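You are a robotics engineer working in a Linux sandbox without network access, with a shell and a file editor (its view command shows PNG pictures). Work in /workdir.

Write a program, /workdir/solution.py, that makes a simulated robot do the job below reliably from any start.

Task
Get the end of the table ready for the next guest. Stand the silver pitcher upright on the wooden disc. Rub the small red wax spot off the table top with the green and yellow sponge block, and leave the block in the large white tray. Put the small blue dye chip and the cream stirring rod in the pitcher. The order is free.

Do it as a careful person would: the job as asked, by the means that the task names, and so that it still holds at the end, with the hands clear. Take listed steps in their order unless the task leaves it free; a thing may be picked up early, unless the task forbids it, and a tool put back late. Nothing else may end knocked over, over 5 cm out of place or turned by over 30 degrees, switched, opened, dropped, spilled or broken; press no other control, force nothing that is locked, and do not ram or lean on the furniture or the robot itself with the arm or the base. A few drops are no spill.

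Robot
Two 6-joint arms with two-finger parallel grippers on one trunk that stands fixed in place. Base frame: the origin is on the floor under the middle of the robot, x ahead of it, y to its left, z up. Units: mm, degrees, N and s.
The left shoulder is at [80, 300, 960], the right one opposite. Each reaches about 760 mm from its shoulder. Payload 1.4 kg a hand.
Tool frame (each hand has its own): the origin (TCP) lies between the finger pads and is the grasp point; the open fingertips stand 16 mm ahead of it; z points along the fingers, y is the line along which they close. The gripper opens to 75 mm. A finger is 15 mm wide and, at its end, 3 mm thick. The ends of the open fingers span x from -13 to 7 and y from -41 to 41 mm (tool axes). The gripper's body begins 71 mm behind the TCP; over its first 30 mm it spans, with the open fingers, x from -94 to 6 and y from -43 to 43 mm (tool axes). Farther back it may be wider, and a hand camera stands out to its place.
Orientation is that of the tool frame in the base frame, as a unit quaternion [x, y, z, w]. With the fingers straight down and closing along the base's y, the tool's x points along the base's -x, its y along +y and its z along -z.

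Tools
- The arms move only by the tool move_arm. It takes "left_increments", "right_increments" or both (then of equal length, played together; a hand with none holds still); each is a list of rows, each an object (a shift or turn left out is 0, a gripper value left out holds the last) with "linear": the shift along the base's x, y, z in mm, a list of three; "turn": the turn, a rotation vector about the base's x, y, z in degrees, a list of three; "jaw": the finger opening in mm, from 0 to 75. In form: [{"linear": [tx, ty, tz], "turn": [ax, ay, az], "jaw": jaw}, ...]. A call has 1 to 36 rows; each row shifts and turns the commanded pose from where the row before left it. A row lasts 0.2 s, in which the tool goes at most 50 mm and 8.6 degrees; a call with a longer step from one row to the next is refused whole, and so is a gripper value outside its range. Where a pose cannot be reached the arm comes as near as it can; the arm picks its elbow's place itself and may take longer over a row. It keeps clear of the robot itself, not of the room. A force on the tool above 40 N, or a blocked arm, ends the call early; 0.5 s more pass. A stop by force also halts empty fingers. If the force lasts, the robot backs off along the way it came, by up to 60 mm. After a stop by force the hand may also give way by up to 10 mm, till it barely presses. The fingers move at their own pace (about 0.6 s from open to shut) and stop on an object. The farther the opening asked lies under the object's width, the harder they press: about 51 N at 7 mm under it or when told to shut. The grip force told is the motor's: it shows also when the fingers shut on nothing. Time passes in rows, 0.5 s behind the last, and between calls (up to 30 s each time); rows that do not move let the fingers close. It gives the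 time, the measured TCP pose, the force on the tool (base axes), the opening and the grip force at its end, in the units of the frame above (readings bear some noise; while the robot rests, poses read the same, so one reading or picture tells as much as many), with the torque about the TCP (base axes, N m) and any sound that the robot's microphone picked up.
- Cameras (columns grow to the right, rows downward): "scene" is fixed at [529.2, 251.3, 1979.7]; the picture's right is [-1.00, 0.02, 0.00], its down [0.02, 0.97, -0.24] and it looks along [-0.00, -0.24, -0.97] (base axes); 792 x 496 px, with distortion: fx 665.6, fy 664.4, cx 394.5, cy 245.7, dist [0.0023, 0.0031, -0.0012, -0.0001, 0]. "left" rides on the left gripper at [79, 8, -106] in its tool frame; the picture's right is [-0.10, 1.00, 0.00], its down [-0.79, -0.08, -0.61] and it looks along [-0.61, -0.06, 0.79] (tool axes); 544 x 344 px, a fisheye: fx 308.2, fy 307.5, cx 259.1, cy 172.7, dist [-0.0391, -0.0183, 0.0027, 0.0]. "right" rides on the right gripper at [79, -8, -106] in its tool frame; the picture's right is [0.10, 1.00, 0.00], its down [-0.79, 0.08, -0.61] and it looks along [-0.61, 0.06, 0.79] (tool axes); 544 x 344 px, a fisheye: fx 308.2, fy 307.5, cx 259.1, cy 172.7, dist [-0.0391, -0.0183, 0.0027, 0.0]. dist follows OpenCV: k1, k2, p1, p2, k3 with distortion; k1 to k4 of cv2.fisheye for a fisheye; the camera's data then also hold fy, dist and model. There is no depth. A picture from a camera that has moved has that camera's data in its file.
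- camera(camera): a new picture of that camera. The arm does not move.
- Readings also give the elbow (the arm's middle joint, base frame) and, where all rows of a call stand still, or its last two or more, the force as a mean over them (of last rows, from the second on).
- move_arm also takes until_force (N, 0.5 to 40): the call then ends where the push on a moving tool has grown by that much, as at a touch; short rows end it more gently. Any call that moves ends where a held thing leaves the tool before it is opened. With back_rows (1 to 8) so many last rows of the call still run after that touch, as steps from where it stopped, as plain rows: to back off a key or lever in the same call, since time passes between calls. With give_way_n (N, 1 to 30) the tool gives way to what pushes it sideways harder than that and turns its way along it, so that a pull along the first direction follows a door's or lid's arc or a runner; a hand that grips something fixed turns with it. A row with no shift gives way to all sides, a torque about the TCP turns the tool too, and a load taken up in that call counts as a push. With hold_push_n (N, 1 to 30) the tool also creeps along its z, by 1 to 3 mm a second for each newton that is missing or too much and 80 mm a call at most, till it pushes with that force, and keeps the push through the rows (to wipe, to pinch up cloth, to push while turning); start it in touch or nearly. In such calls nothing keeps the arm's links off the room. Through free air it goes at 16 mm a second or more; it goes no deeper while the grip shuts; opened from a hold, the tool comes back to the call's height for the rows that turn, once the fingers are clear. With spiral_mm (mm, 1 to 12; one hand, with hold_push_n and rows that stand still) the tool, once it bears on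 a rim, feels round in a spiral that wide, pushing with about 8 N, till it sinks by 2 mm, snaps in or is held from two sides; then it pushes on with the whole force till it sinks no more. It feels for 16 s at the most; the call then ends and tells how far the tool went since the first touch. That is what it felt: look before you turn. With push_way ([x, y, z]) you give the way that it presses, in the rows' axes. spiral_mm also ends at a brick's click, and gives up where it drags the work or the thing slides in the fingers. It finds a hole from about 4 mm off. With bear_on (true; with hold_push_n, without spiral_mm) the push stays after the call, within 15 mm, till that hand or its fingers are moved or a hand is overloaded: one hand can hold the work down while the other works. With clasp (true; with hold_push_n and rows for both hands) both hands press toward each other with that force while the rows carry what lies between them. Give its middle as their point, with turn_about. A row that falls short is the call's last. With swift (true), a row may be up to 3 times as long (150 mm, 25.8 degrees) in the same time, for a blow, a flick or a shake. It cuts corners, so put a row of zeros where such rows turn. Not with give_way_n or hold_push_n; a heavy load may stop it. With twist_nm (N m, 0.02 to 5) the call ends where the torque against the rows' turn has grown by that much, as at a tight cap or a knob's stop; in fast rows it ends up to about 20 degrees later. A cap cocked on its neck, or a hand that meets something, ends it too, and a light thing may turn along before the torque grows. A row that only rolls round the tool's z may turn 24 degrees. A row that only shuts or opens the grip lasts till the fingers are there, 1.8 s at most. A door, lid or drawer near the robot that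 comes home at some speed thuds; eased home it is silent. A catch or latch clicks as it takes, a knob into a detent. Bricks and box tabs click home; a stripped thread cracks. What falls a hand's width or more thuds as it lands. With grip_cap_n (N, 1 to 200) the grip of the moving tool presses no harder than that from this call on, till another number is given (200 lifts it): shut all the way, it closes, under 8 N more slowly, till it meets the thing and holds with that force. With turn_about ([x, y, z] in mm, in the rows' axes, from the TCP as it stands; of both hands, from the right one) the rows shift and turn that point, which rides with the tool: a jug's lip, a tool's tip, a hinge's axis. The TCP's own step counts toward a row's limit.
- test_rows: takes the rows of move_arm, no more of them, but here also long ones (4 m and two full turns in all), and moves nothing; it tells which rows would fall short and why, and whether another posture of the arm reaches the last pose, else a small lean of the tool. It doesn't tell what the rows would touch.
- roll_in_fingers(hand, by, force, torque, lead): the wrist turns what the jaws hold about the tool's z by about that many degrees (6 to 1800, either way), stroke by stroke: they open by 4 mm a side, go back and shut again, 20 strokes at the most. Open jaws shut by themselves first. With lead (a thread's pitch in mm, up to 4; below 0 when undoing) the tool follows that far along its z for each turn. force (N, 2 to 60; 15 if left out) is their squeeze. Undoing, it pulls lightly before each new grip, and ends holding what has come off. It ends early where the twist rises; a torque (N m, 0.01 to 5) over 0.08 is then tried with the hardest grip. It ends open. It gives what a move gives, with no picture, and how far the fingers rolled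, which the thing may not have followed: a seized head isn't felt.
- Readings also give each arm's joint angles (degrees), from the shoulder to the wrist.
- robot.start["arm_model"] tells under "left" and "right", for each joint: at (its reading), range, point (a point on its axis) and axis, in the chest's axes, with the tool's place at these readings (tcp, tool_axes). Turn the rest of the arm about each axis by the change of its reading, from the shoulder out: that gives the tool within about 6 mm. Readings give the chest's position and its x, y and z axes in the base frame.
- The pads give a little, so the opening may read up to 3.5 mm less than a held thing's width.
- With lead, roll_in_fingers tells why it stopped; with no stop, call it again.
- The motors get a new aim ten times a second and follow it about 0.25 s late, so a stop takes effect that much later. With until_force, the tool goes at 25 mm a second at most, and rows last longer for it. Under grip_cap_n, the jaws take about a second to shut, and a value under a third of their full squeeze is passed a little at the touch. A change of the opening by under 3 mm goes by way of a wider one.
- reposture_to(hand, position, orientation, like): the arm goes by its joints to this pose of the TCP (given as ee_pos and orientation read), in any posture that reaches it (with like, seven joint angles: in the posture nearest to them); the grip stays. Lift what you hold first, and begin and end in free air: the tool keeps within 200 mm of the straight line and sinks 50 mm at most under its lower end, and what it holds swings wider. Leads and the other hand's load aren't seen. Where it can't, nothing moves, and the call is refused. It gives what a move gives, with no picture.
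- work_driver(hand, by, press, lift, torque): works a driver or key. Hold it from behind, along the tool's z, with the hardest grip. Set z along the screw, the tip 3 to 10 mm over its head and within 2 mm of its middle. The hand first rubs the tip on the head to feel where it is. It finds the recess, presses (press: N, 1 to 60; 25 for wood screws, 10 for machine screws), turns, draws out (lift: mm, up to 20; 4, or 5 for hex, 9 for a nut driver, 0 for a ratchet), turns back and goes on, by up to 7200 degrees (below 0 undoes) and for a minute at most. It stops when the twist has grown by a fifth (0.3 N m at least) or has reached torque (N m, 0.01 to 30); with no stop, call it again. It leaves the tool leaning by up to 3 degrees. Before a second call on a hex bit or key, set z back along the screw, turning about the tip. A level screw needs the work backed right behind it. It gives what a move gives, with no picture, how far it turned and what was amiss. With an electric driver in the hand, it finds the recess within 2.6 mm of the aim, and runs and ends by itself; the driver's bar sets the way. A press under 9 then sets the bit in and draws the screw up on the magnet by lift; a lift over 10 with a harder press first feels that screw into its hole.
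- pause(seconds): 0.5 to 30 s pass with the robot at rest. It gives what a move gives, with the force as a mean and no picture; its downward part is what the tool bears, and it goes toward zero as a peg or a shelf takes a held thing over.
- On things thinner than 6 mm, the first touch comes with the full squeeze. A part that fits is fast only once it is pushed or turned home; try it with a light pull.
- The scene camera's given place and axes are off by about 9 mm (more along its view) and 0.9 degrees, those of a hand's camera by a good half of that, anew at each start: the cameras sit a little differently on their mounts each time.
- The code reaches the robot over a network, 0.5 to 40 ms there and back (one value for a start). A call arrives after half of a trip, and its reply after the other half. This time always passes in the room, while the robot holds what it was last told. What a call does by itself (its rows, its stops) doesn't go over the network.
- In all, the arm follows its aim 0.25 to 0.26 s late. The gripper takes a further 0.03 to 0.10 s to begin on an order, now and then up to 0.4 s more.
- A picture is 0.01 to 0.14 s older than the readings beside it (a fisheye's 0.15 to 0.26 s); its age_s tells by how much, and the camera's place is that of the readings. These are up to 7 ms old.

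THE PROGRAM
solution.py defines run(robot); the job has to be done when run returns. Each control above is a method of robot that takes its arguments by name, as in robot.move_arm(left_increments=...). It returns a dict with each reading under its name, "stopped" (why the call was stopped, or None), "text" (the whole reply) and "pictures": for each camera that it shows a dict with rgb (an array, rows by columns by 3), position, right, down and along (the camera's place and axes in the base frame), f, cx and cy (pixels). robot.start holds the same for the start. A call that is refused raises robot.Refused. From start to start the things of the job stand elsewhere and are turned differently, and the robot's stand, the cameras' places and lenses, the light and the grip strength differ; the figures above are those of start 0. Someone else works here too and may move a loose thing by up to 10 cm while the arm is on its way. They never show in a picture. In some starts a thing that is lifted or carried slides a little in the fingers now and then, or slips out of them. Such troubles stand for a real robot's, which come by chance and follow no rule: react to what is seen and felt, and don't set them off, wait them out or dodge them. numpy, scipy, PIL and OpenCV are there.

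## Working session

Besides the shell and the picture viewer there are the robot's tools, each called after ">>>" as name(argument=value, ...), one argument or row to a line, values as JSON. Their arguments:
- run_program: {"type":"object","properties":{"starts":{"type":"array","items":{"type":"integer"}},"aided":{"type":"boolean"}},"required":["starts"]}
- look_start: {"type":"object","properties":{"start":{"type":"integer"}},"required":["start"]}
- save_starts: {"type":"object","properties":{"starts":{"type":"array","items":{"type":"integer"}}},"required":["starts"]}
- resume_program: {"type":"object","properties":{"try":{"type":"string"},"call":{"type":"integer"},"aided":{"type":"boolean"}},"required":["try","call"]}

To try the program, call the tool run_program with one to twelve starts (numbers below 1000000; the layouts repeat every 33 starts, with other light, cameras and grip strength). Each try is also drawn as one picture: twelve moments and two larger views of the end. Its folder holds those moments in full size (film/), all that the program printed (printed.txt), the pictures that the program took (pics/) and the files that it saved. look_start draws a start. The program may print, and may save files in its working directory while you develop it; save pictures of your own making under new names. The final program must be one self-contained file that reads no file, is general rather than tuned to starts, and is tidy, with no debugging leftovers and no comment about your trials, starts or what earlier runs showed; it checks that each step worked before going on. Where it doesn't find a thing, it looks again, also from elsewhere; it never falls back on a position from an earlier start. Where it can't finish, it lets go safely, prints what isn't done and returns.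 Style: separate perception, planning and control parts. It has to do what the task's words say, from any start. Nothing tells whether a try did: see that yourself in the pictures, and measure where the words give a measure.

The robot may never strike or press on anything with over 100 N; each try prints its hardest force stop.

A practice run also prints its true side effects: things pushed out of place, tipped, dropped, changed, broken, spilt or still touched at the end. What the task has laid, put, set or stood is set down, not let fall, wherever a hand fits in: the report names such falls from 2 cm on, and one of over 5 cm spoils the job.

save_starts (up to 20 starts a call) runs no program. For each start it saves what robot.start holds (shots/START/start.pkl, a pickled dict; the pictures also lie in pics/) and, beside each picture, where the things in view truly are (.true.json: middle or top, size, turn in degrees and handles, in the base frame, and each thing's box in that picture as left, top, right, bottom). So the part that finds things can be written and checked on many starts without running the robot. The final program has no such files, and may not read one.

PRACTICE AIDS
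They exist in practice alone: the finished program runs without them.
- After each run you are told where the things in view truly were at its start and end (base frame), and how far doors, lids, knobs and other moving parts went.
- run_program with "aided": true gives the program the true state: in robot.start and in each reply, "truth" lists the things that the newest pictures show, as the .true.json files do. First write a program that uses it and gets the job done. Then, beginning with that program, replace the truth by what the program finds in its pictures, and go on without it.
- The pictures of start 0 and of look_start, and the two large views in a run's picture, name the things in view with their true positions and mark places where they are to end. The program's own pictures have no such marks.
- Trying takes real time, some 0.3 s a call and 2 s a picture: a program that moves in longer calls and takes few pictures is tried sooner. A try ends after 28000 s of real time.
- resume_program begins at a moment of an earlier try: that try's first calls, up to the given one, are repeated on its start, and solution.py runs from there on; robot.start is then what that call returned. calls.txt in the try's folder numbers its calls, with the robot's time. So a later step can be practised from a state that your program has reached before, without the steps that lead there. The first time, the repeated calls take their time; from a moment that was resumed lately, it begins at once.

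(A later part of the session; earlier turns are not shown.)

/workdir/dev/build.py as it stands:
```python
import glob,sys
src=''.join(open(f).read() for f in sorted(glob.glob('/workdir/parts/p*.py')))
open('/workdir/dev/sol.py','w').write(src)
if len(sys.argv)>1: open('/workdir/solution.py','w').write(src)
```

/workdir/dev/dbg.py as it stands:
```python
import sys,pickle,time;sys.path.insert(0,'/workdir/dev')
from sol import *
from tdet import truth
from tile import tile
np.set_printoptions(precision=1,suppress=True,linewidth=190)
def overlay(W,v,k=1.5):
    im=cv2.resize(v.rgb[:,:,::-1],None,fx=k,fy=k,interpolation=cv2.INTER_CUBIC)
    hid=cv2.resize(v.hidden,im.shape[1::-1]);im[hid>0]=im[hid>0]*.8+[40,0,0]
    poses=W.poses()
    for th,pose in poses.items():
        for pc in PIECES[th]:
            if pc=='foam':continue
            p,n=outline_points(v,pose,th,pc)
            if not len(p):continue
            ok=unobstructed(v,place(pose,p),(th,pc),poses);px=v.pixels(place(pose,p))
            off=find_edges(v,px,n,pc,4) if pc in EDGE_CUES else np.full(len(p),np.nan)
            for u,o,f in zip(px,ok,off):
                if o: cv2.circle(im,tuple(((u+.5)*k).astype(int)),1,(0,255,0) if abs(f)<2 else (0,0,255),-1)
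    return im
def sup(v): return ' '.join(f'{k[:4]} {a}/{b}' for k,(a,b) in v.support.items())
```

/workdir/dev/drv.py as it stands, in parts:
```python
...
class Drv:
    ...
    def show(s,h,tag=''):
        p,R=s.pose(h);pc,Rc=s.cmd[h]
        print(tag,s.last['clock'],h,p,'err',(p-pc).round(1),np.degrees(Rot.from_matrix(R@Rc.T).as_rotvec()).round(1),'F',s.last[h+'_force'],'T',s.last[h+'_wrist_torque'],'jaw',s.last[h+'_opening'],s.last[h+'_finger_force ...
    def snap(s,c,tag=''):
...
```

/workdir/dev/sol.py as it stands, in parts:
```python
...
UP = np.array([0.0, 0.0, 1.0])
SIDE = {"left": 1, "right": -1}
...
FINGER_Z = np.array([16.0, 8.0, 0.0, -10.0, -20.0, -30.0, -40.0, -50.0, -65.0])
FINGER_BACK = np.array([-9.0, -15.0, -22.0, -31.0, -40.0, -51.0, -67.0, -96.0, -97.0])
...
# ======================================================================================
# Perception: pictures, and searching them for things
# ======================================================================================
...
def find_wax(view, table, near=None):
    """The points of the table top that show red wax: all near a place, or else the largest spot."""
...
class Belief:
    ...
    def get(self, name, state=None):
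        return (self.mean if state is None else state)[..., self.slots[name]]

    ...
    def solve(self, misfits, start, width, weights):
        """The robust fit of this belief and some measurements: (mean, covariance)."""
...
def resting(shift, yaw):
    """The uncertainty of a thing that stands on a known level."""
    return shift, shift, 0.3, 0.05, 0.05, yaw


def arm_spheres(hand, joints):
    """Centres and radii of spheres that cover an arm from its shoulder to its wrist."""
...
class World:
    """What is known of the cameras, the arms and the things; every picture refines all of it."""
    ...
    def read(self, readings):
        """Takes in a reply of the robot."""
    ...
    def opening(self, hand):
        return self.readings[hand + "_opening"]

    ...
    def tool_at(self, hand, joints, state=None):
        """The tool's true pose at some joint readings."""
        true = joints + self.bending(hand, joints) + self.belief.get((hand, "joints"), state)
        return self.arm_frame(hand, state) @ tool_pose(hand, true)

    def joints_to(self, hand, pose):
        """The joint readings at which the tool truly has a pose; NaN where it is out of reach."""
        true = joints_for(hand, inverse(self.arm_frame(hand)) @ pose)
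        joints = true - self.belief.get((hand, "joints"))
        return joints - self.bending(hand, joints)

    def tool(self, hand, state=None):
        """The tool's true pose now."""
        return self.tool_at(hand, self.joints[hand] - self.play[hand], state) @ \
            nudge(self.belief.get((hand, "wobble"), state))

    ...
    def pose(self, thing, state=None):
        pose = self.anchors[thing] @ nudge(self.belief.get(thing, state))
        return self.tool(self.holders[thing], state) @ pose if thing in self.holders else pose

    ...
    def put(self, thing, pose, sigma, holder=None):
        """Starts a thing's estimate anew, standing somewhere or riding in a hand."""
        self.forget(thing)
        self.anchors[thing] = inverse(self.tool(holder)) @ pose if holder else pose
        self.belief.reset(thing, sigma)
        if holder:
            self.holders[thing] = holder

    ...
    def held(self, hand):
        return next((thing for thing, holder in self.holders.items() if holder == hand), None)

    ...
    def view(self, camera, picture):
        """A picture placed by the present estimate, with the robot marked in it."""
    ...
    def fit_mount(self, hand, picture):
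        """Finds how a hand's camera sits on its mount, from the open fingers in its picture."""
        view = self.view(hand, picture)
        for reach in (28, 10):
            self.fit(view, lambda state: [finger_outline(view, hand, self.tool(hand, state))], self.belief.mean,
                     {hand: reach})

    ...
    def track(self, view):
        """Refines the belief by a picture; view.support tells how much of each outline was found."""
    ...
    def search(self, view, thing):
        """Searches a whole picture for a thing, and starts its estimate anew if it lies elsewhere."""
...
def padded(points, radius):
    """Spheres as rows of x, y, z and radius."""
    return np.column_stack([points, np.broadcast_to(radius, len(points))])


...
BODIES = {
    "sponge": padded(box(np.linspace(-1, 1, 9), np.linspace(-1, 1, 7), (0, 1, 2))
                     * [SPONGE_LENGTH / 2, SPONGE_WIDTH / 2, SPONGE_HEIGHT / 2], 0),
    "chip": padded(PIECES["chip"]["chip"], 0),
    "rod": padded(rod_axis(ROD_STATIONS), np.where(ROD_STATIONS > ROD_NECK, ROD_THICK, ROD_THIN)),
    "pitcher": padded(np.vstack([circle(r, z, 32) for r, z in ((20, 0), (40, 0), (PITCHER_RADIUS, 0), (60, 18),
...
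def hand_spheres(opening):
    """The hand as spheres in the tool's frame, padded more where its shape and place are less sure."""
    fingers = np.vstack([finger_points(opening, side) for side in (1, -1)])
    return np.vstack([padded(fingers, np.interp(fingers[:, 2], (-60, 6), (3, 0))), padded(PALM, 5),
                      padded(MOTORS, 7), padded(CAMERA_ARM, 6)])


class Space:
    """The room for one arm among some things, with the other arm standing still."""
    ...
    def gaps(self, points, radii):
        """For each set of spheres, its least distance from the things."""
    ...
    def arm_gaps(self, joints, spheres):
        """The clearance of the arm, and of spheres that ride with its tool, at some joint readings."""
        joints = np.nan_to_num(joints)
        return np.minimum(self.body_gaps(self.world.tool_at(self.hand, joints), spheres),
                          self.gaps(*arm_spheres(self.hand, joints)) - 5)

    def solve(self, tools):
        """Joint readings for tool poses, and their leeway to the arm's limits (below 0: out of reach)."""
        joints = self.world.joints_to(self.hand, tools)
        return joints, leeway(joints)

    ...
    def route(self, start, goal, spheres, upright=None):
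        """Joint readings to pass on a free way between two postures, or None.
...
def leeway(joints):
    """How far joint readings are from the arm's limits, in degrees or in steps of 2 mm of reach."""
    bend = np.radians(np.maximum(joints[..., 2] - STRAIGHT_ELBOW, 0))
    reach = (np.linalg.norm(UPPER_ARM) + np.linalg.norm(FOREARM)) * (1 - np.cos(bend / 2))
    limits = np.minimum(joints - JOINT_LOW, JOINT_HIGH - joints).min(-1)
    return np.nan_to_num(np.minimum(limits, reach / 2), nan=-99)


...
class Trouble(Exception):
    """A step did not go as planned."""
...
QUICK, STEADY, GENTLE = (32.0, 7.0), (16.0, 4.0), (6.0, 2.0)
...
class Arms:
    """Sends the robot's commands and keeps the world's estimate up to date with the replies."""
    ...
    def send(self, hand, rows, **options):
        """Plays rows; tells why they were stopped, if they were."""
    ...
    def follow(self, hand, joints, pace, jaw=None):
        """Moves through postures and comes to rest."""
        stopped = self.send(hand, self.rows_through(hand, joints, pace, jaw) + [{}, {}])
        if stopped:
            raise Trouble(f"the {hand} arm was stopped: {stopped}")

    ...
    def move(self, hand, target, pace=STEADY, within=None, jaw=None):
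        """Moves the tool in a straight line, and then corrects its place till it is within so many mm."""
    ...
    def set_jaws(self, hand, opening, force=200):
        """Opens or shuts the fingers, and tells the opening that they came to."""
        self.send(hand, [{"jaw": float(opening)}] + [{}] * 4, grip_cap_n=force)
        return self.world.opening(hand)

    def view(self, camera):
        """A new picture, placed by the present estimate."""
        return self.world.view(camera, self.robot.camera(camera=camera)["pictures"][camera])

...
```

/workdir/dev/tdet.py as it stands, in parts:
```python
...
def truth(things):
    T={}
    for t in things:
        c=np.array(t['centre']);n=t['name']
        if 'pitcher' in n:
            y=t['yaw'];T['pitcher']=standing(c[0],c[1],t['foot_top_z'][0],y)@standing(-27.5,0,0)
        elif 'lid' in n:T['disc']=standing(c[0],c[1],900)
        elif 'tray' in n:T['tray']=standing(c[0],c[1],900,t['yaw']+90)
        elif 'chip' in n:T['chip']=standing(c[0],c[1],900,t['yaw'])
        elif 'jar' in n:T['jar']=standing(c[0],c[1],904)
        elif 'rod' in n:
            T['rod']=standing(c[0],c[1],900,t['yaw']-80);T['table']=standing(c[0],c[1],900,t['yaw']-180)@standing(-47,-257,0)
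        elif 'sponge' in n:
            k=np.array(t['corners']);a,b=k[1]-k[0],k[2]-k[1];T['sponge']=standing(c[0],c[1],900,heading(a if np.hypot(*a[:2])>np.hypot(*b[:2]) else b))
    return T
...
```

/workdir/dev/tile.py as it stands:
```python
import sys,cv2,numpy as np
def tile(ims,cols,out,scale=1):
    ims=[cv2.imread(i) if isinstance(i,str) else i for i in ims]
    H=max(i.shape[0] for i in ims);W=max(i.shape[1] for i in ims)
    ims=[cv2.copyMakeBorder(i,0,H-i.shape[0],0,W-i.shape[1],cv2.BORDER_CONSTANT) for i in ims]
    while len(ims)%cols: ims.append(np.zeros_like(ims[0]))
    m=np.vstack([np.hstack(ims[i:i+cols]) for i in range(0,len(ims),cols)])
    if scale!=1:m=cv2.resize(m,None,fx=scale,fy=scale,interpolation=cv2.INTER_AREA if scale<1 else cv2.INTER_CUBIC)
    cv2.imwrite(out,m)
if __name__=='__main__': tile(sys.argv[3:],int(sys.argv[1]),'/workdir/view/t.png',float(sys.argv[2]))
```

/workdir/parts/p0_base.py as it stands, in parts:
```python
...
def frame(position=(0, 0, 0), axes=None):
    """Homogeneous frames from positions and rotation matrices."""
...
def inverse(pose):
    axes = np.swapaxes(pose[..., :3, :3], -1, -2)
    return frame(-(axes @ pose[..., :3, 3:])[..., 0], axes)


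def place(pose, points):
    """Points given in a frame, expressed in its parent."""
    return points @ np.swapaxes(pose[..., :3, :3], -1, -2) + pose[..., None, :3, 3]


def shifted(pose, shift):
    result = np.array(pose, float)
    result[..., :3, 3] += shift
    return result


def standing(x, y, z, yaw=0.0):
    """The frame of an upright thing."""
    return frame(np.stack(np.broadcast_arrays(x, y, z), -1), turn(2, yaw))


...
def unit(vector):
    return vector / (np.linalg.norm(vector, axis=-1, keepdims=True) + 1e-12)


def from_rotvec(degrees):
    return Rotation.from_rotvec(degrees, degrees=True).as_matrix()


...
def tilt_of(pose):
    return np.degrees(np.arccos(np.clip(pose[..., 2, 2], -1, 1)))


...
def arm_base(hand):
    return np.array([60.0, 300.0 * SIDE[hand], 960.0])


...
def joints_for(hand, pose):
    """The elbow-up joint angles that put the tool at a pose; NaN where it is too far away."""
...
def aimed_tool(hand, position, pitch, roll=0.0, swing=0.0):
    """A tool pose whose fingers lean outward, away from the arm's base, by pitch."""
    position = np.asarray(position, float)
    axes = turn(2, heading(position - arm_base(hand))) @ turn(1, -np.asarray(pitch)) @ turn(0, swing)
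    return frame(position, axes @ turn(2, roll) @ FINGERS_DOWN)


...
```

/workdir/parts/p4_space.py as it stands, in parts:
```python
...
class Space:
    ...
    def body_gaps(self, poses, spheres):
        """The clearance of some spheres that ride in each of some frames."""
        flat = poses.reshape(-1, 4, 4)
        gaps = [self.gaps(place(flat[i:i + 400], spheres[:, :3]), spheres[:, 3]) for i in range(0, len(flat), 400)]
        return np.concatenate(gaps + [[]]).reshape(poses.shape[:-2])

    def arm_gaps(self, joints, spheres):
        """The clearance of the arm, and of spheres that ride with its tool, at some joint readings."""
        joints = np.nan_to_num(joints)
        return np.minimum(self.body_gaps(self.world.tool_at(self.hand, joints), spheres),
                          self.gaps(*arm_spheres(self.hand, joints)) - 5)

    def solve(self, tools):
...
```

```bash
cd /workdir; cat > dev/xp.py <<'E'
from dbg import *
def pinch(point, across, ahead, leans, pad):
    out=[]
    for flip in (1,-1):
        y=flip*np.array(across,float)
        z=from_rotvec(np.outer(leans,across))@np.array(ahead,float)
        axes=np.stack([np.cross(y,z),y+0*z,z],-1)
        out.append(frame(point-axes@np.array(pad,float),axes))
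    return np.concatenate(out)
PAD=np.array([[x,0,z] for z in np.arange(16,-20,-1.) for x in np.arange(6,np.interp(-z,-FINGER_Z,FINGER_BACK),-1.)])
def low_pinch(point,across,leans,tips,top):
    F=pinch(np.array(point,float),across,-UP,leans,(0,0,0))
    for f in F:
        P=place(f,PAD);dz=tips-P[:,2].min();c=P[P[:,2]+dz<top].mean(0)
        f[:3,3]+=[point[0]-c[0],point[1]-c[1],dz]
    return F
class X:
    def __init__(s,robot):
        s.r=robot;s.W=W=World(robot.start);s.A=Arms(robot,W);s.n=0
        for h in SIDE:
            if W.opening(h)>74: W.fit_mount(h,robot.start['pictures'][h])
    def show(s,h,tag=''):
        W=s.W;r=W.readings
        print(tag,r['clock'],W.tool(h)[:3,3],'told',W.told[h][:3,3],'F',r[h+'_force'],'T',r[h+'_wrist_torque'],'jaw',r[h+'_opening'],r[h+'_finger_force'],r['stopped'] or '')
    def look(s,c,tag=''):
        v=s.A.look(c);s.n+=1;cv2.imwrite(f'o{s.n:02d}_{c}.jpg',overlay(s.W,v));print(s.n,tag,c,sup(v));return v
    def begin(s):
        W,A=s.W,s.A
        for h in SIDE:
            t=W.tool(h);A.move(h,shifted(t,[0,0,1020-t[2,3]]),QUICK)
            A.follow(h,[s.home(h)],QUICK)
        v=A.view('scene')
        for th in ('table','tray','disc','pitcher','jar','sponge','chip','rod'): W.search(v,th)
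        W.track(v);print(sup(v));s.v0=v
        w=find_wax(v,W.pose('table'));s.wax=place(inverse(W.pose('table')),w)
    def home(s,h): return joints_for(h,aimed_tool(h,[300,450*SIDE[h],1100],25))
    def spheres(s,h):
        W=s.W;S=hand_spheres(W.opening(h));t=W.held(h);up=None
        if t:
            g=inverse(W.tool(h))@W.pose(t);S=np.vstack([S,padded(place(g,BODIES[t][:,:3]),BODIES[t][:,3])]);up=g if t=='pitcher' else None
        return S,up
    def go(s,h,q,pace=QUICK):
        W=s.W;S,up=s.spheres(h);t0=time.process_time()
        r=Space(W,h,without=list(W.holders)).route(W.joints[h],q,S,up)
        if r is None: raise Trouble('no route')
        s.A.follow(h,r[1:],pace)
    def goto(s,h,T,pace=QUICK): s.go(h,s.W.joints_to(h,T),pace)
    def park(s,h): s.go(h,s.home(h))
    def calib(s,h):
        c=place(s.W.pose('table'),np.array([[60,0,0.]]))[0]
        for d,z,p,r in((330,1090,20,0),(400,1060,25,35*SIDE[h])):
            P=arm_base(h)+unit((c-arm_base(h))*[1,1,0])*d;P[2]=z
            s.goto(h,aimed_tool(h,P,p,r));s.look(h,'calib')
    def best(s,h,thing,G,opening,back=60,extra=None):
        W=s.W;sp=Space(W,h);T=W.pose(thing)@G;S=hand_spheres(opening)
        q,l=sp.solve(T);q2,l2=sp.solve(T@frame([0,0,-back]));l=np.minimum(l,l2);ok=np.where(l>1)[0]
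        g=np.minimum(sp.arm_gaps(q[ok],S),sp.arm_gaps(q2[ok],S));sc=np.minimum(l[ok],12)/12+np.minimum(g,8)/4+(0 if extra is None else extra(T[ok]))
        i=np.argmax(sc);print('grasp',len(ok),'leeway %.1f gap %.1f'%(l[ok][i],g[i]),q[ok][i],'z',T[ok][i][:3,2]);return G[ok[i]]
    def pick(s,h,thing,G,opening,force=200,back=60):
        W,A=s.W,s.A
        A.set_jaws(h,opening);s.goto(h,W.pose(thing)@G@frame([0,0,-back]));s.look(h,'hover')
        A.move(h,W.pose(thing)@G@frame([0,0,-25]),GENTLE,2);s.look(h,'near')
        A.move(h,W.pose(thing)@G,GENTLE,1.5);s.show(h,'at');print('   off',(inverse(W.pose(thing)@G)@W.tool(h))[:3,3])
        s.look(h,'at');print('   off',(inverse(W.pose(thing)@G)@W.tool(h))[:3,3])
        A.set_jaws(h,0,force);s.show(h,'shut')
        W.put(thing,W.pose(thing),(3,3,3,4,4,4),h)
    def tr(s,name):
        r=s.r.camera(camera='scene')
        for t in r.get('truth') or []:
            if any(n in t['name'] for n in name.split()): print('   truth',{k:v for k,v in t.items() if k in('name','centre','tilt','yaw','foot_top_z','top_z')})
        return r
E
cat > dev/x1.py <<'E'
from xp import *
def sponge(x):
    W,A=x.W,x.A;h='right'
    G=x.best(h,'sponge',low_pinch((0,0,0),(0,1,0),np.arange(-20,21,10),8,32),75,extra=lambda T:-T[:,2,2])
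    x.pick(h,'sponge',G,75)
    A.move(h,shifted(W.tool(h),[0,0,50]));x.look(h,'lifted');print('in hand',W.belief.get('sponge'))
    wax=place(W.pose('table'),x.wax).mean(0);g=inverse(W.tool(h))@W.pose('sponge');print('wax',wax,len(x.wax))
    sp=Space(W,h,without=['sponge']);T=standing(wax[0],wax[1],900,np.arange(0,360,10))@inverse(g);q,l=sp.solve(T);T=T[np.argmax(l)]
    x.goto(h,shifted(T,[0,0,40]));x.look(h,'over wax')
    for rep,(push,n) in enumerate([(5,1),(10,2),(15,3),(15,5)]):
        A.move(h,shifted(T,[0,0,10]),GENTLE,2);x.show(h,'above')
        if rep==0:
            for k in range(7):
                A.send(h,[{'linear':[0,0,-3]},{},{}]);x.show(h,' step')
            A.move(h,shifted(T,[0,0,4]),GENTLE);x.show(h,'up')
        else:
            print(A.send(h,[{'linear':[0,0,-3]}]*7,until_force=6));x.show(h,'touch')
        d=W.pose('sponge')[:3,0]*[1,1,0]*10
        rows=([{'linear':d.tolist()}]*2+[{'linear':(-d).tolist()}]*4+[{'linear':d.tolist()}]*2)*n
        print(A.send(h,rows,hold_push_n=push,push_way=[0,0,-1]));x.show(h,'wiped');print(W.readings['text'][:0])
        A.move(h,shifted(T,[0,0,50]));x.show(h,'lift')
        x.goto(h,shifted(T,[-70,-90,90]));v=x.look(h,'after');print('in hand',W.belief.get('sponge'))
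        v=x.look('scene');print('wax left',len(find_wax(v,W.pose('table'),wax)),len(find_wax(x.v0,W.pose('table'),wax)))
        x.goto(h,shifted(T,[0,0,40]))
    A.move(h,T,GENTLE,2);A.set_jaws(h,75);W.put('sponge',W.pose('sponge'),resting(4,4));A.move(h,W.tool(h)@frame([0,0,-60]))
def pitcher(x,kind):
    W,A=x.W,x.A;h='right' if kind=='rim' else 'left'
    if kind=='rim':
        G=np.concatenate([standing(0,0,0,a)@pinch(np.array([60.5,0,98]),(1,0,0),-UP,np.arange(-60,61,10),(-4,0,3)) for a in np.arange(0,360,10)]);op=36
    else:
        G=pinch(np.array([112,0,78.]),(0,1,0),-UP,np.arange(30,71,5),(-8,0,-4));op=50
    G=x.best(h,'pitcher',G,op,back=50)
    x.pick(h,'pitcher',G,op,back=50);T=W.tool(h)
    for dz in(10,25,55):
        A.move(h,shifted(T,[0,0,dz]),GENTLE,3);x.show(h,'lift');x.look(h);print('in hand',W.belief.get('pitcher'),W.pose('pitcher')[:3,3],tilt_of(W.pose('pitcher')));x.tr('pitcher')
    x.r.pause(seconds=10);x.tr('pitcher')
    d=unit((arm_base(h)-T[:3,3])*[1,1,0])*60
    A.move(h,shifted(T,d+[0,0,55]),STEADY);A.move(h,shifted(T,[0,0,55]),STEADY);x.tr('pitcher')
    x.look(h);x.look('scene');print('in hand',W.belief.get('pitcher'),W.pose('pitcher')[:3,3],tilt_of(W.pose('pitcher')))
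    A.move(h,shifted(T,[0,0,14]),GENTLE,3);x.show(h,'low')
    for k in range(8):
        A.send(h,[{'linear':[0,0,-3]},{},{}]);x.show(h,' step')
    x.tr('pitcher');A.set_jaws(h,op);x.show(h,'open');W.put('pitcher',W.pose('pitcher'),resting(4,4),None);A.move(h,W.tool(h)@frame([0,0,-50]))
def run(robot):
    x=X(robot);x.begin();px=x.W.pose('pitcher')[1,3]
    if px>-60: x.calib('left');pitcher(x,'handle')
    elif px>-150: x.calib('right');sponge(x)
    else: x.calib('right');pitcher(x,'rim')
E
cat > solution.py <<'E'
import sys;sys.path.insert(0,'/workdir/dev')
from x1 import run
E
```

```text
(no output)
```

>>> run_program(
  starts=[0,5,9],
  aided=true,
)

```text
start 0: the program crashed; ended at 10 s after 5 calls; force stops 0; side effects: none; picture: runs/008_start0/film.png
truly, at the start (base frame, mm): pouring pitcher middle [649.0, -72.0, 960.0], turned 95.0 degrees; large wooden lid middle [528.0, 151.0, 907.0], turned 177.0 degrees; sponge middle [455.0, -251.0, 916.0]; work tray middle [758.0, -125.0, 920.0], turned 85.0 degrees; dye chip middle [474.0, 12.0, 906.0], turned 81.0 degrees; stirring rod middle [397.0, 207.0, 907.0], turned 180.0 degrees
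truly, at the end (base frame, mm): pouring pitcher middle [649.0, -72.0, 960.0], turned 95.0 degrees; large wooden lid middle [528.0, 151.0, 907.0], turned 177.0 degrees; sponge middle [455.0, -251.0, 916.0]; work tray middle [758.0, -125.0, 920.0], turned 85.0 degrees; dye chip middle [474.0, 12.0, 906.0], turned 81.0 degrees; stirring rod middle [397.0, 207.0, 907.0], turned 180.0 degrees
tabl 149/156 tray 61/91 disc 37/37 pitc 50/60 spon 35/35 chip 23/23 rod 34/50
Traceback (most recent call last):
  File "/workdir/dev/x1.py", line 47, in run
    elif px>-150: x.calib('right');sponge(x)
                  ~~~~~~~^^^^^^^^^
  File "/workdir/dev/xp.py", line 53, in calib
    s.goto(h,aimed_tool(h,P,p,r));s.look(h,'calib')
    ~~~~~~^^^^^^^^^^^^^^^^^^^^^^^
  File "/workdir/dev/xp.py", line 47, in goto
    def goto(s,h,T,pace=QUICK): s.go(h,s.W.joints_to(h,T),pace)
                                ~~~~^^^^^^^^^^^^^^^^^^^^^^^^^^^
  File "/workdir/dev/xp.py", line 45, in go
    if r is None: raise Trouble('no route')
                  ^^^^^^^^^^^^^^^^^^^^^^^^^
sol.Trouble: no route

start 5: the program crashed; ended at 9 s after 5 calls; force stops 0; side effects: none; picture: runs/008_start5/film.png
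truly, at the start (base frame, mm): pouring pitcher middle [626.0, 2.0, 960.0], turned 95.0 degrees; large wooden lid middle [608.0, 196.0, 907.0], turned 81.0 degrees; sponge middle [388.0, -228.0, 916.0]; work tray middle [736.0, -50.0, 920.0], turned 85.0 degrees; dye chip middle [387.0, 77.0, 906.0], turned -114.0 degrees; stirring rod middle [347.0, 257.0, 907.0], turned 180.0 degrees
truly, at the end (base frame, mm): pouring pitcher middle [626.0, 2.0, 960.0], turned 95.0 degrees; large wooden lid middle [608.0, 196.0, 907.0], turned 81.0 degrees; sponge middle [388.0, -228.0, 916.0]; work tray middle [736.0, -50.0, 920.0], turned 85.0 degrees; dye chip middle [387.0, 77.0, 906.0], turned -114.0 degrees; stirring rod middle [347.0, 257.0, 907.0], turned 180.0 degrees
tabl 100/101 tray 41/68 disc 37/37 pitc 50/53 spon 36/36 chip 16/16 rod 34/50
Traceback (most recent call last):
  File "/workdir/dev/x1.py", line 46, in run
    if px>-60: x.calib('left');pitcher(x,'handle')
               ~~~~~~~^^^^^^^^
  File "/workdir/dev/xp.py", line 53, in calib
    s.goto(h,aimed_tool(h,P,p,r));s.look(h,'calib')
    ~~~~~~^^^^^^^^^^^^^^^^^^^^^^^
  File "/workdir/dev/xp.py", line 47, in goto
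    def goto(s,h,T,pace=QUICK): s.go(h,s.W.joints_to(h,T),pace)
                                ~~~~^^^^^^^^^^^^^^^^^^^^^^^^^^^
  File "/workdir/dev/xp.py", line 45, in go
    if r is None: raise Trouble('no route')
                  ^^^^^^^^^^^^^^^^^^^^^^^^^
sol.Trouble: no route

start 9: the program crashed; ended at 8 s after 5 calls; force stops 0; side effects: none; picture: runs/008_start9/film.png
truly, at the start (base frame, mm): pouring pitcher middle [663.0, -217.0, 960.0], turned 98.0 degrees; large wooden lid middle [598.0, 99.0, 907.0], turned 19.0 degrees; sponge middle [387.0, -307.0, 916.0]; work tray middle [775.0, -264.0, 920.0], turned 88.0 degrees; dye chip middle [404.0, 133.0, 906.0], turned 83.0 degrees; stirring rod middle [347.0, 157.0, 907.0], turned 180.0 degrees
truly, at the end (base frame, mm): pouring pitcher middle [663.0, -217.0, 960.0], turned 98.0 degrees; large wooden lid middle [598.0, 99.0, 907.0], turned 19.0 degrees; sponge middle [387.0, -307.0, 916.0]; work tray middle [775.0, -264.0, 920.0], turned 88.0 degrees; dye chip middle [404.0, 133.0, 906.0], turned 83.0 degrees; stirring rod middle [347.0, 157.0, 907.0], turned 180.0 degrees
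tabl 102/106 tray 54/82 disc 37/37 pitc 52/56 spon 34/34 chip 19/19 rod 32/49
Traceback (most recent call last):
  File "/workdir/dev/x1.py", line 48, in run
    else: x.calib('right');pitcher(x,'rim')
          ~~~~~~~^^^^^^^^^
  File "/workdir/dev/xp.py", line 53, in calib
    s.goto(h,aimed_tool(h,P,p,r));s.look(h,'calib')
    ~~~~~~^^^^^^^^^^^^^^^^^^^^^^^
  File "/workdir/dev/xp.py", line 47, in goto
    def goto(s,h,T,pace=QUICK): s.go(h,s.W.joints_to(h,T),pace)
                                ~~~~^^^^^^^^^^^^^^^^^^^^^^^^^^^
  File "/workdir/dev/xp.py", line 45, in go
    if r is None: raise Trouble('no route')
                  ^^^^^^^^^^^^^^^^^^^^^^^^^
sol.Trouble: no route
```

```bash
cd /workdir; cat > dev/off.py <<'E'
from dbg import *
import json
def world(s):
    d=pickle.load(open(f'/workdir/shots/{s}/start.pkl','rb'));T=truth(json.load(open(f'/workdir/shots/{s}/pics/000_scene.true.json'))['things'])
    T['table']=T['table']@standing(1,27,0);T['rod']=T['rod']@standing(0,0,0,1.5)
    if 'jar' not in T:
        p=(inverse(T['tray'])@T['pitcher'])[:2,3];T['jar']=T['tray']@standing(-120*np.sign(p[0]),-50*np.sign(p[1]),4)
    W=World(d)
    for k in T: W.put(k,T[k],resting(1,1))
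    for h in SIDE: W.joints[h]=joints_for(h,aimed_tool(h,[300,450*SIDE[h],1100],25))
    return W
E
cat > /tmp/a.py <<'E'
import sys;sys.path.insert(0,'/workdir/dev')
from off import *
W=world(0);h='right';sp=Space(W,h);S=hand_spheres(75)
c=place(W.pose('table'),np.array([[60,0,0.]]))[0]
for d,z,p,r in((330,1090,20,0),(400,1060,25,35*SIDE[h])):
    P=arm_base(h)+unit((c-arm_base(h))*[1,1,0])*d;P[2]=z
    q=W.joints_to(h,aimed_tool(h,P,p,r));print(q,leeway(q),sp.arm_gaps(np.array([W.joints[h],q]),S))
    print(sp.gaps(*arm_spheres(h,q[None])),arm_spheres(h,q)[0][:3])
    t0=time.time();print(sp.route(W.joints[h],q,S),time.time()-t0)
E
python3 /tmp/a.py
```

```text
[38.3  8.8 68.4 81.8 90.  -0. ] 6.219298891120417 [7. 7.]
[12.] [[  75.7 -287.6  960. ]
 [  81.  -283.4 1003.5]
 [  86.3 -279.3 1047. ]]
None 0.09450149536132812
[34.3 15.5 69.3 69.1 88.3 31.4] 18.88144827846979 [7. 7.]
[12.] [[  76.5 -288.7  960. ]
 [  86.2 -282.1 1002.4]
 [  95.9 -275.5 1044.8]]
None 0.06814742088317871
```

```bash
cd /workdir; python3 - <<'E'
s=open('parts/p4_space.py').read()
s=s.replace('''        joints = np.nan_to_num(joints)
        return np.minimum(self.body_gaps(self.world.tool_at(self.hand, joints), spheres),
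                          self.gaps(*arm_spheres(self.hand, joints)) - 5)''','''        joints = np.nan_to_num(joints)
        centres, radii = arm_spheres(self.hand, joints)
        return np.minimum(self.body_gaps(self.world.tool_at(self.hand, joints), spheres),
                          self.gaps(centres[..., 3:, :], radii[3:] + 5))''')
open('parts/p4_space.py','w').write(s)
E
python3 dev/build.py; python3 /tmp/a.py
```

```text
[38.3  8.8 68.4 81.8 90.  -0. ] 6.219298891120417 [45. 45.]
[12.] [[  75.7 -287.6  960. ]
 [  81.  -283.4 1003.5]
 [  86.3 -279.3 1047. ]]
[[-32.   -5.2  82.2  78.   90.    0. ]
 [ 38.3   8.8  68.4  81.8  90.   -0. ]] 0.04448723793029785
[34.3 15.5 69.3 69.1 88.3 31.4] 18.88144827846979 [45. 45.]
[12.] [[  76.5 -288.7  960. ]
 [  86.2 -282.1 1002.4]
 [  95.9 -275.5 1044.8]]
[[-32.   -5.2  82.2  78.   90.    0. ]
 [ 34.3  15.5  69.3  69.1  88.3  31.4]] 0.04249691963195801
```

>>> run_program(
  starts=[0,5,9],
  aided=true,
)

```text
start 0: the program ran to its end; ended at 147 s after 80 calls; force stops 0; side effects: none; picture: runs/009_start0/film.png
truly, at the start (base frame, mm): pouring pitcher middle [649.0, -72.0, 960.0], turned 95.0 degrees; large wooden lid middle [528.0, 151.0, 907.0], turned 177.0 degrees; sponge middle [455.0, -251.0, 916.0]; work tray middle [758.0, -125.0, 920.0], turned 85.0 degrees; dye chip middle [474.0, 12.0, 906.0], turned 81.0 degrees; stirring rod middle [397.0, 207.0, 907.0], turned 180.0 degrees
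truly, at the end (base frame, mm): pouring pitcher middle [649.0, -72.0, 960.0], turned 95.0 degrees; large wooden lid middle [528.0, 151.0, 907.0], turned 177.0 degrees; sponge middle [451.0, -68.0, 916.0]; work tray middle [758.0, -125.0, 920.0], turned 85.0 degrees; dye chip middle [474.0, 12.0, 906.0], turned 81.0 degrees; stirring rod middle [397.0, 207.0, 907.0], turned 180.0 degrees
 was asked; the commanded pose now lies on the row's line, as far along as the tool got
None
wiped 84.8 [447.3 -58.8 919.3] told [454.3 -60.2 919.8] F [-7.4, -3.6, 6.3] T [0.08, -0.07, -0.01] jaw 16.0 50.0 

lift 86.7 [427.6 -71.1 941.7] told [432.9 -73.7 941.4] F [-3.5, -2.9, -2.4] T [-0.01, -0.06, -0.02] jaw 15.7 48.1 
10 after right tabl 76/87 tray 9/20 disc 11/11 pitc 4/6 chip 14/14 rod 26/48 spon 2/48
in hand [0. 0. 0. 0. 0. 0.]
11  scene tabl 142/143 tray 61/91 disc 37/37 pitc 47/60 chip 23/23 rod 34/50
wax left 90 698
above 99.7 [436.4 -64.7 930.1] told [442.3 -67.5 931.4] F [-0.4, -0.7, -1.2] T [0.07, -0.05, 0.02] jaw 15.7 48.6 
stopped in row 2 (right hand): the force on the tool changed by as much as was asked; the commanded pose now lies on the row's line, as far along as the tool got
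touch 100.7 [436.4 -64.7 930.9] told [442.8 -67.8 930.9] F [6.2, 4.8, 2.7] T [-0.01, 0.02, 0.0] jaw 15.7 48.3 stopped in row 2 (right hand): the force on the tool changed by as much as was asked; the commanded pose now lies on the row's line, as far along as the tool got
None
wiped 106.0 [444.2 -60.6 918.1] told [451.3 -62.6 918.6] F [-7.1, -3.2, 14.8] T [0.04, 0.04, -0.02] jaw 15.8 50.1 

lift 108.0 [433.1 -67.6 929.7] told [438.9 -71.2 929.5] F [-4.4, -3.5, 0.2] T [0.08, -0.12, 0.0] jaw 15.7 48.5 
12 after right tabl 73/84 tray 11/21 disc 8/8 pitc 2/3 chip 3/4 rod 30/49 spon 3/48
in hand [0. 0. 0. 0. 0. 0.]
13  scene tabl 142/144 tray 61/91 disc 37/37 pitc 50/60 chip 23/23 rod 34/50
wax left 64 700
above 118.4 [436.1 -64.  933.8] told [442.8 -66.  932.9] F [-2.0, -1.7, -0.3] T [0.01, 0.03, 0.03] jaw 15.7 48.0 
stopped in row 2 (right hand): the force on the tool changed by as much as was asked; the commanded pose now lies on the row's line, as far along as the tool got
touch 119.4 [436.1 -64.  933.8] told [442.9 -66.1 933. ] F [-3.0, -2.6, -0.2] T [-0.02, 0.0, 0.01] jaw 15.7 48.4 stopped in row 2 (right hand): the force on the tool changed by as much as was asked; the commanded pose now lies on the row's line, as far along as the tool got
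None
wiped 128.6 [446.8 -57.2 917.8] told [454.1 -59.  918.4] F [-5.8, -4.4, 15.0] T [0.04, -0.05, -0.01] jaw 15.8 49.6 

lift 130.5 [433.6 -65.4 929.6] told [439.5 -68.9 929.2] F [-5.4, -3.0, -0.2] T [0.07, -0.09, 0.02] jaw 15.7 47.4 
14 after right tabl 74/84 tray 12/21 disc 7/7 pitc 2/3 rod 26/49 spon 2/48
in hand [0. 0. 0. 0. 0. 0.]
15  scene tabl 141/143 tray 62/91 disc 37/37 pitc 49/60 chip 23/23 rod 34/50
wax left 45 698

start 5: the program crashed; ended at 18 s after 9 calls; force stops 0; side effects: none; picture: runs/009_start5/film.png
truly, at the start (base frame, mm): pouring pitcher middle [626.0, 2.0, 960.0], turned 95.0 degrees; large wooden lid middle [608.0, 196.0, 907.0], turned 81.0 degrees; sponge middle [388.0, -228.0, 916.0]; work tray middle [736.0, -50.0, 920.0], turned 85.0 degrees; dye chip middle [387.0, 77.0, 906.0], turned -114.0 degrees; stirring rod middle [347.0, 257.0, 907.0], turned 180.0 degrees
truly, at the end (base frame, mm): pouring pitcher middle [626.0, 2.0, 960.0], turned 95.0 degrees; large wooden lid middle [608.0, 196.0, 907.0], turned 81.0 degrees; sponge middle [388.0, -228.0, 916.0]; work tray middle [736.0, -50.0, 920.0], turned 85.0 degrees; dye chip middle [387.0, 77.0, 906.0], turned -114.0 degrees; stirring rod middle [347.0, 257.0, 907.0], turned 180.0 degrees
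tabl 100/101 tray 41/68 disc 37/37 pitc 50/53 spon 36/36 chip 16/16 rod 34/50
1 calib left tabl 64/67 tray 23/32 disc 27/35 pitc 27/34 spon 8/8 chip 32/32
2 calib left tabl 44/47 tray 18/29 disc 26/26 pitc 19/26 spon 34/34 chip 34/34 rod 15/15
Traceback (most recent call last):
  File "/workdir/dev/x1.py", line 46, in run
    if px>-60: x.calib('left');pitcher(x,'handle')
                               ~~~~~~~^^^^^^^^^^^^
  File "/workdir/dev/x1.py", line 32, in pitcher
    G=x.best(h,'pitcher',G,op,back=50)
  File "/workdir/dev/xp.py", line 58, in best
    i=np.argmax(sc);print('grasp',len(ok),'leeway %.1f gap %.1f'%(l[ok][i],g[i]),q[ok][i],'z',T[ok][i][:3,2]);return G[ok[i]]
ValueError: attempt to get argmax of an empty sequence

start 9: the program ran to its end; ended at 95 s after 60 calls; force stops 0; side effects: none; picture: runs/009_start9/film.png
truly, at the start (base frame, mm): pouring pitcher middle [663.0, -217.0, 960.0], turned 98.0 degrees; large wooden lid middle [598.0, 99.0, 907.0], turned 19.0 degrees; sponge middle [387.0, -307.0, 916.0]; work tray middle [775.0, -264.0, 920.0], turned 88.0 degrees; dye chip middle [404.0, 133.0, 906.0], turned 83.0 degrees; stirring rod middle [347.0, 157.0, 907.0], turned 180.0 degrees
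truly, at the end (base frame, mm): pouring pitcher middle [655.0, -217.0, 960.0], turned 106.0 degrees; large wooden lid middle [598.0, 99.0, 907.0], turned 19.0 degrees; sponge middle [387.0, -307.0, 916.0]; work tray middle [739.0, -265.0, 920.0], turned 90.0 degrees; dye chip middle [404.0, 133.0, 906.0], turned 83.0 degrees; stirring rod middle [347.0, 157.0, 907.0], turned 180.0 degrees; extra long wick middle [859.0, -316.0, 968.0], turned 90.0 degrees; votive jar middle [859.0, -316.0, 929.0], turned 90.0 degrees
ot_top_z': [904.0, 1021.0]}
lift 49.0 [ 660.8 -297.  1024.6] told [ 660.8 -305.9 1021.9] F [2.5, -0.4, -0.3] T [-0.2, 0.07, 0.04] jaw 4.9 58.1 
7  right tabl 0/3 tray 1/22 pitc 75/86
in hand [ 0.9  4.1  0.3 -1.9  0.7  9. ] [ 661.7 -240.4  925.7] 1.7149546325601441
   truth {'name': 'pouring pitcher', 'centre': [651.0, -219.0, 984.0], 'yaw': 106.0, 'tilt': 2, 'foot_top_z': [925.0, 1043.0]}
lift 56.7 [ 663.2 -295.5 1042. ] told [ 662.9 -301.2 1040. ] F [7.2, -0.2, 0.3] T [-0.2, 0.05, 0.02] jaw 4.9 58.0 
8  right tabl 0/3 tray 1/23 pitc 73/87
in hand [ 0.8  4.1  0.2 -1.9  0.8  9.1] [ 662.3 -238.2  943.6] 0.7168724978754257
   truth {'name': 'pouring pitcher', 'centre': [651.0, -215.0, 1001.0], 'yaw': 106.0, 'tilt': 1, 'foot_top_z': [944.0, 1059.0]}
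   truth {'name': 'pouring pitcher', 'centre': [651.0, -215.0, 1002.0], 'yaw': 106.0, 'tilt': 1, 'foot_top_z': [944.0, 1059.0]}
   truth {'name': 'pouring pitcher', 'centre': [658.0, -212.0, 1054.0], 'yaw': 106.0, 'tilt': 6, 'foot_top_z': [990.0, 1119.0]}
9  right tabl 0/3 tray 0/15 pitc 78/87
10  scene tabl 80/81 tray 25/65 disc 37/37 chip 19/19 rod 32/49 pitc 39/39
in hand [ 0.8  3.8  0.1 -1.8  0.9  8.8] [ 674.1 -233.5  994.3] 5.8805950572085495
low 82.6 [ 663.7 -293.  1019.2] told [ 663.1 -304.4 1017.4] F [3.0, 0.6, -1.8] T [-0.12, -0.01, 0.0] jaw 4.9 58.0 
 step 83.7 [ 662.6 -293.  1016.3] told [ 662.6 -304.6 1014.3] F [7.8, -0.3, 1.0] T [-0.1, 0.04, -0.01] jaw 4.9 57.7 
 step 84.8 [ 661.9 -293.  1013.6] told [ 661.7 -304.7 1011.5] F [7.1, -0.1, -0.1] T [-0.16, 0.05, -0.01] jaw 4.9 58.0 
 step 86.0 [ 661.8 -293.1 1009.2] told [ 661.8 -304.6 1007.7] F [8.1, 0.6, 0.7] T [-0.12, 0.06, -0.02] jaw 4.9 58.5 
 step 87.1 [ 661.6 -293.1 1007.3] told [ 661.5 -304.9 1004.9] F [8.0, 0.6, 0.2] T [-0.14, 0.08, 0.01] jaw 4.9 57.7 
 step 88.2 [ 661.2 -293.1 1003.3] told [ 661.2 -304.9 1001.6] F [7.7, 1.1, 1.0] T [-0.12, 0.04, 0.06] jaw 4.9 58.5 
 step 89.3 [ 661.8 -294.1 1002.1] told [ 662.  -305.1 1000.3] F [8.3, -0.1, -0.1] T [-0.12, 0.13, 0.01] jaw 4.9 58.2 
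 step 90.4 [ 661.9 -294.1 1002.5] told [ 662.2 -305.2 1000.4] F [7.8, 1.2, 2.2] T [-0.11, 0.2, -0.01] jaw 4.9 57.9 
 step 91.5 [ 661.5 -294.1 1002.4] told [ 661.6 -305.3 1000.5] F [7.7, 0.1, 1.6] T [-0.13, 0.13, 0.03] jaw 4.9 58.6 
   truth {'name': 'pouring pitcher', 'centre': [652.0, -217.0, 962.0], 'yaw': 107.0, 'tilt': 3, 'foot_top_z': [901.0, 1024.0]}
open 93.3 [ 666.2 -293.8 1009.8] told [ 667.  -305.2 1007.4] F [6.0, 0.6, 1.7] T [-0.04, 0.09, 0.01] jaw 35.9 0.0
```

```bash
cd /workdir; cut -c1-230 runs/009_start0/printed.txt | head -48; echo; cut -c1-230 runs/009_start9/printed.txt | head -24; python3 dev/tile.py 3 0.8 runs/009_start9/o0[3-8]*.jpg
```

```text
tabl 146/156 tray 61/91 disc 37/37 pitc 50/60 spon 35/35 chip 23/23 rod 34/50
1 calib right tabl 47/54 tray 30/40 disc 20/29 pitc 14/27 spon 18/18 chip 29/29 rod 26/31
2 calib right tabl 45/56 tray 28/37 disc 22/27 pitc 33/41 spon 21/21 chip 33/33 rod 40/48
grasp 2 leeway 12.5 gap 6.9 [  8.8  27.1  82.2  62.7  85.  -38.9] z [ 0.1  0.1 -1. ]
3 hover right tabl 57/78 tray 23/31 pitc 6/7 spon 50/54 rod 0/8
4 near right tabl 63/81 tray 17/23 spon 62/62 rod 3/3
at 36.5 [ 446.  -248.1  922.4] told [ 449.8 -252.7  921.6] F [1.1, 0.3, 0.8] T [0.04, -0.02, 0.02] jaw 75.1 0.1 
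   off [-0.9  0.6  2.6]
5 at right tabl 62/82 tray 10/17 spon 51/57
   off [-1.4  1.1  2.2]
shut 39.6 [ 446.1 -248.6  923.8] told [ 450.  -253.3  924.4] F [0.0, -0.9, 3.5] T [0.07, -0.08, 0.01] jaw 15.9 49.2 
6 lifted right tabl 56/78 tray 8/29 chip 12/12 rod 3/11 spon 0/48
in hand [0. 0. 0. 0. 0. 0.]
wax [441.  -63.6 900. ] 597
7 over wax right tabl 33/48 tray 37/45 disc 16/16 pitc 11/16 rod 22/53 spon 2/48
above 53.3 [437.1 -65.9 931.8] told [441.9 -67.1 931.5] F [2.1, 0.7, -0.6] T [0.1, -0.02, 0.01] jaw 15.9 48.1 
 step 54.5 [436.1 -66.5 930.5] told [442.1 -67.4 930.7] F [6.2, 4.0, 2.2] T [0.04, 0.04, 0.02] jaw 15.9 48.5 
 step 55.6 [436.  -66.6 930. ] told [442.1 -67.7 930.1] F [4.7, 4.3, 2.8] T [0.01, 0.01, 0.01] jaw 15.9 48.3 
 step 56.8 [435.5 -66.9 928.7] told [442.2 -67.5 929.1] F [5.2, 2.6, 2.1] T [0.05, 0.01, 0.03] jaw 15.9 48.8 
 step 57.9 [435.9 -66.6 927.4] told [442.4 -67.1 927.7] F [6.5, 3.8, 3.4] T [0.04, 0.01, -0.01] jaw 16.0 48.3 
 step 59.0 [436.  -66.6 926.4] told [442.5 -67.  926.4] F [6.6, 4.0, 5.0] T [0.04, -0.03, 0.0] jaw 16.0 48.8 
 step 60.2 [435.4 -66.1 926.3] told [442.2 -66.9 926.4] F [5.0, 2.3, 4.3] T [0.03, 0.03, 0.02] jaw 16.0 47.9 
 step 61.3 [435.7 -65.8 925. ] told [442.4 -66.7 925.2] F [6.6, 3.3, 6.1] T [0.03, 0.02, 0.01] jaw 16.0 48.7 
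up 62.7 [436.6 -65.3 928.3] told [442.3 -67.1 927.5] F [-5.1, -3.6, 1.1] T [0.05, -0.03, 0.0] jaw 15.6 48.8 
None
wiped 64.9 [437.7 -64.6 924.1] told [444.4 -65.4 924.1] F [-9.0, -5.7, 1.8] T [0.12, -0.11, 0.03] jaw 15.9 48.7 

lift 66.9 [432.1 -68.1 959.1] told [437.6 -70.1 958.8] F [-5.6, -4.2, -1.9] T [0.05, -0.03, 0.05] jaw 15.7 47.7 
8 after right tabl 76/88 tray 9/19 disc 11/11 pitc 4/6 chip 15/15 rod 27/48 spon 3/48
in hand [0. 0. 0. 0. 0. 0.]
9  scene tabl 139/143 tray 60/90 disc 37/37 pitc 50/60 chip 23/23 rod 34/50
wax left 258 700
above 80.0 [438.3 -64.4 930.9] told [444.7 -67.1 929.6] F [2.8, 2.4, 2.1] T [-0.01, -0.04, 0.0] jaw 15.8 48.3 
stopped in row 2 (right hand): the force on the tool changed by as much as was asked; the commanded pose now lies on the row's line, as far along as the tool got
touch 81.0 [438.3 -64.4 930.5] told [444.7 -66.5 929.5] F [-0.9, -0.7, -0.3] T [0.02, 0.0, 0.01] jaw 15.8 48.5 stopped in row 2 (right hand): the force on the tool changed by as much as was asked; the commanded pose now lies on th
None
wiped 84.8 [447.3 -58.8 919.3] told [454.3 -60.2 919.8] F [-7.4, -3.6, 6.3] T [0.08, -0.07, -0.01] jaw 16.0 50.0 

lift 86.7 [427.6 -71.1 941.7] told [432.9 -73.7 941.4] F [-3.5, -2.9, -2.4] T [-0.01, -0.06, -0.02] jaw 15.7 48.1 
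10 after right tabl 76/87 tray 9/20 disc 11/11 pitc 4/6 chip 14/14 rod 26/48 spon 2/48
in hand [0. 0. 0. 0. 0. 0.]
11  scene tabl 142/143 tray 61/91 disc 37/37 pitc 47/60 chip 23/23 rod 34/50
wax left 90 698
above 99.7 [436.4 -64.7 930.1] told [442.3 -67.5 931.4] F [-0.4, -0.7, -1.2] T [0.07, -0.05, 0.02] jaw 15.7 48.6 
stopped in row 2 (right hand): the force on the tool changed by as much as was asked; the commanded pose now lies on the row's line, as far along as the tool got
touch 100.7 [436.4 -64.7 930.9] told [442.8 -67.8 930.9] F [6.2, 4.8, 2.7] T [-0.01, 0.02, 0.0] jaw 15.7 48.3 stopped in row 2 (right hand): the force on the tool changed by as much as was asked; the commanded pose now lies on the
None
wiped 106.0 [444.2 -60.6 918.1] told [451.3 -62.6 918.6] F [-7.1, -3.2, 14.8] T [0.04, 0.04, -0.02] jaw 15.8 50.1 

tabl 102/106 tray 56/82 disc 37/37 pitc 52/56 spon 34/34 chip 19/19 rod 32/49
1 calib right tabl 28/45 tray 29/31 disc 29/29 pitc 47/53 chip 26/26 rod 55/56
2 calib right tabl 15/34 tray 17/28 disc 27/27 pitc 13/16 spon 3/3 chip 32/32 rod 46/49
grasp 32 leeway 12.3 gap 3.3 [ 1.  45.  49.3 37.2 92.   0.8] z [ 0.8 -0.  -0.6]
3 hover right tabl 6/6 tray 13/33 pitc 61/84
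4 near right tabl 4/4 tray 7/27 pitc 73/91
at 34.4 [ 663.1 -295.9 1001.8] told [ 660.7 -307.3  995.7] F [-5.8, -0.2, -1.3] T [-0.05, 0.0, -0.03] jaw 36.2 0.0 
   off [-1.2  0.2 -0.1]
5 at right tray 5/27 pitc 82/95
   off [-0.6  1.5 -0.4]
shut 37.0 [ 663.9 -294.1 1002.4] told [ 662.9 -306.   997.4] F [-1.4, -0.2, 0.3] T [0.02, 0.16, -0.01] jaw 4.9 58.1 
lift 43.1 [ 663.  -295.3 1001.8] told [ 662.3 -306.8 1000.8] F [3.8, 0.5, -1.8] T [-0.08, 0.01, -0.02] jaw 4.9 58.5 
6  right tray 1/26 pitc 65/82
in hand [ 1.4  3.8 -0.1 -2.3  0.3  8.8] [ 662.4 -237.6  902.8] 0.9639422109520929
   truth {'name': 'pouring pitcher', 'centre': [651.0, -218.0, 962.0], 'yaw': 106.0, 'tilt': 1, 'foot_top_z': [904.0, 1021.0]}
lift 49.0 [ 660.8 -297.  1024.6] told [ 660.8 -305.9 1021.9] F [2.5, -0.4, -0.3] T [-0.2, 0.07, 0.04] jaw 4.9 58.1 
7  right tabl 0/3 tray 1/22 pitc 75/86
in hand [ 0.9  4.1  0.3 -1.9  0.7  9. ] [ 661.7 -240.4  925.7] 1.7149546325601441
   truth {'name': 'pouring pitcher', 'centre': [651.0, -219.0, 984.0], 'yaw': 106.0, 'tilt': 2, 'foot_top_z': [925.0, 1043.0]}
lift 56.7 [ 663.2 -295.5 1042. ] told [ 662.9 -301.2 1040. ] F [7.2, -0.2, 0.3] T [-0.2, 0.05, 0.02] jaw 4.9 58.0 
8  right tabl 0/3 tray 1/23 pitc 73/87
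in hand [ 0.8  4.1  0.2 -1.9  0.8  9.1] [ 662.3 -238.2  943.6] 0.7168724978754257
   truth {'name': 'pouring pitcher', 'centre': [651.0, -215.0, 1001.0], 'yaw': 106.0, 'tilt': 1, 'foot_top_z': [944.0, 1059.0]}
   truth {'name': 'pouring pitcher', 'centre': [651.0, -215.0, 1002.0], 'yaw': 106.0, 'tilt': 1, 'foot_top_z': [944.0, 1059.0]}
```

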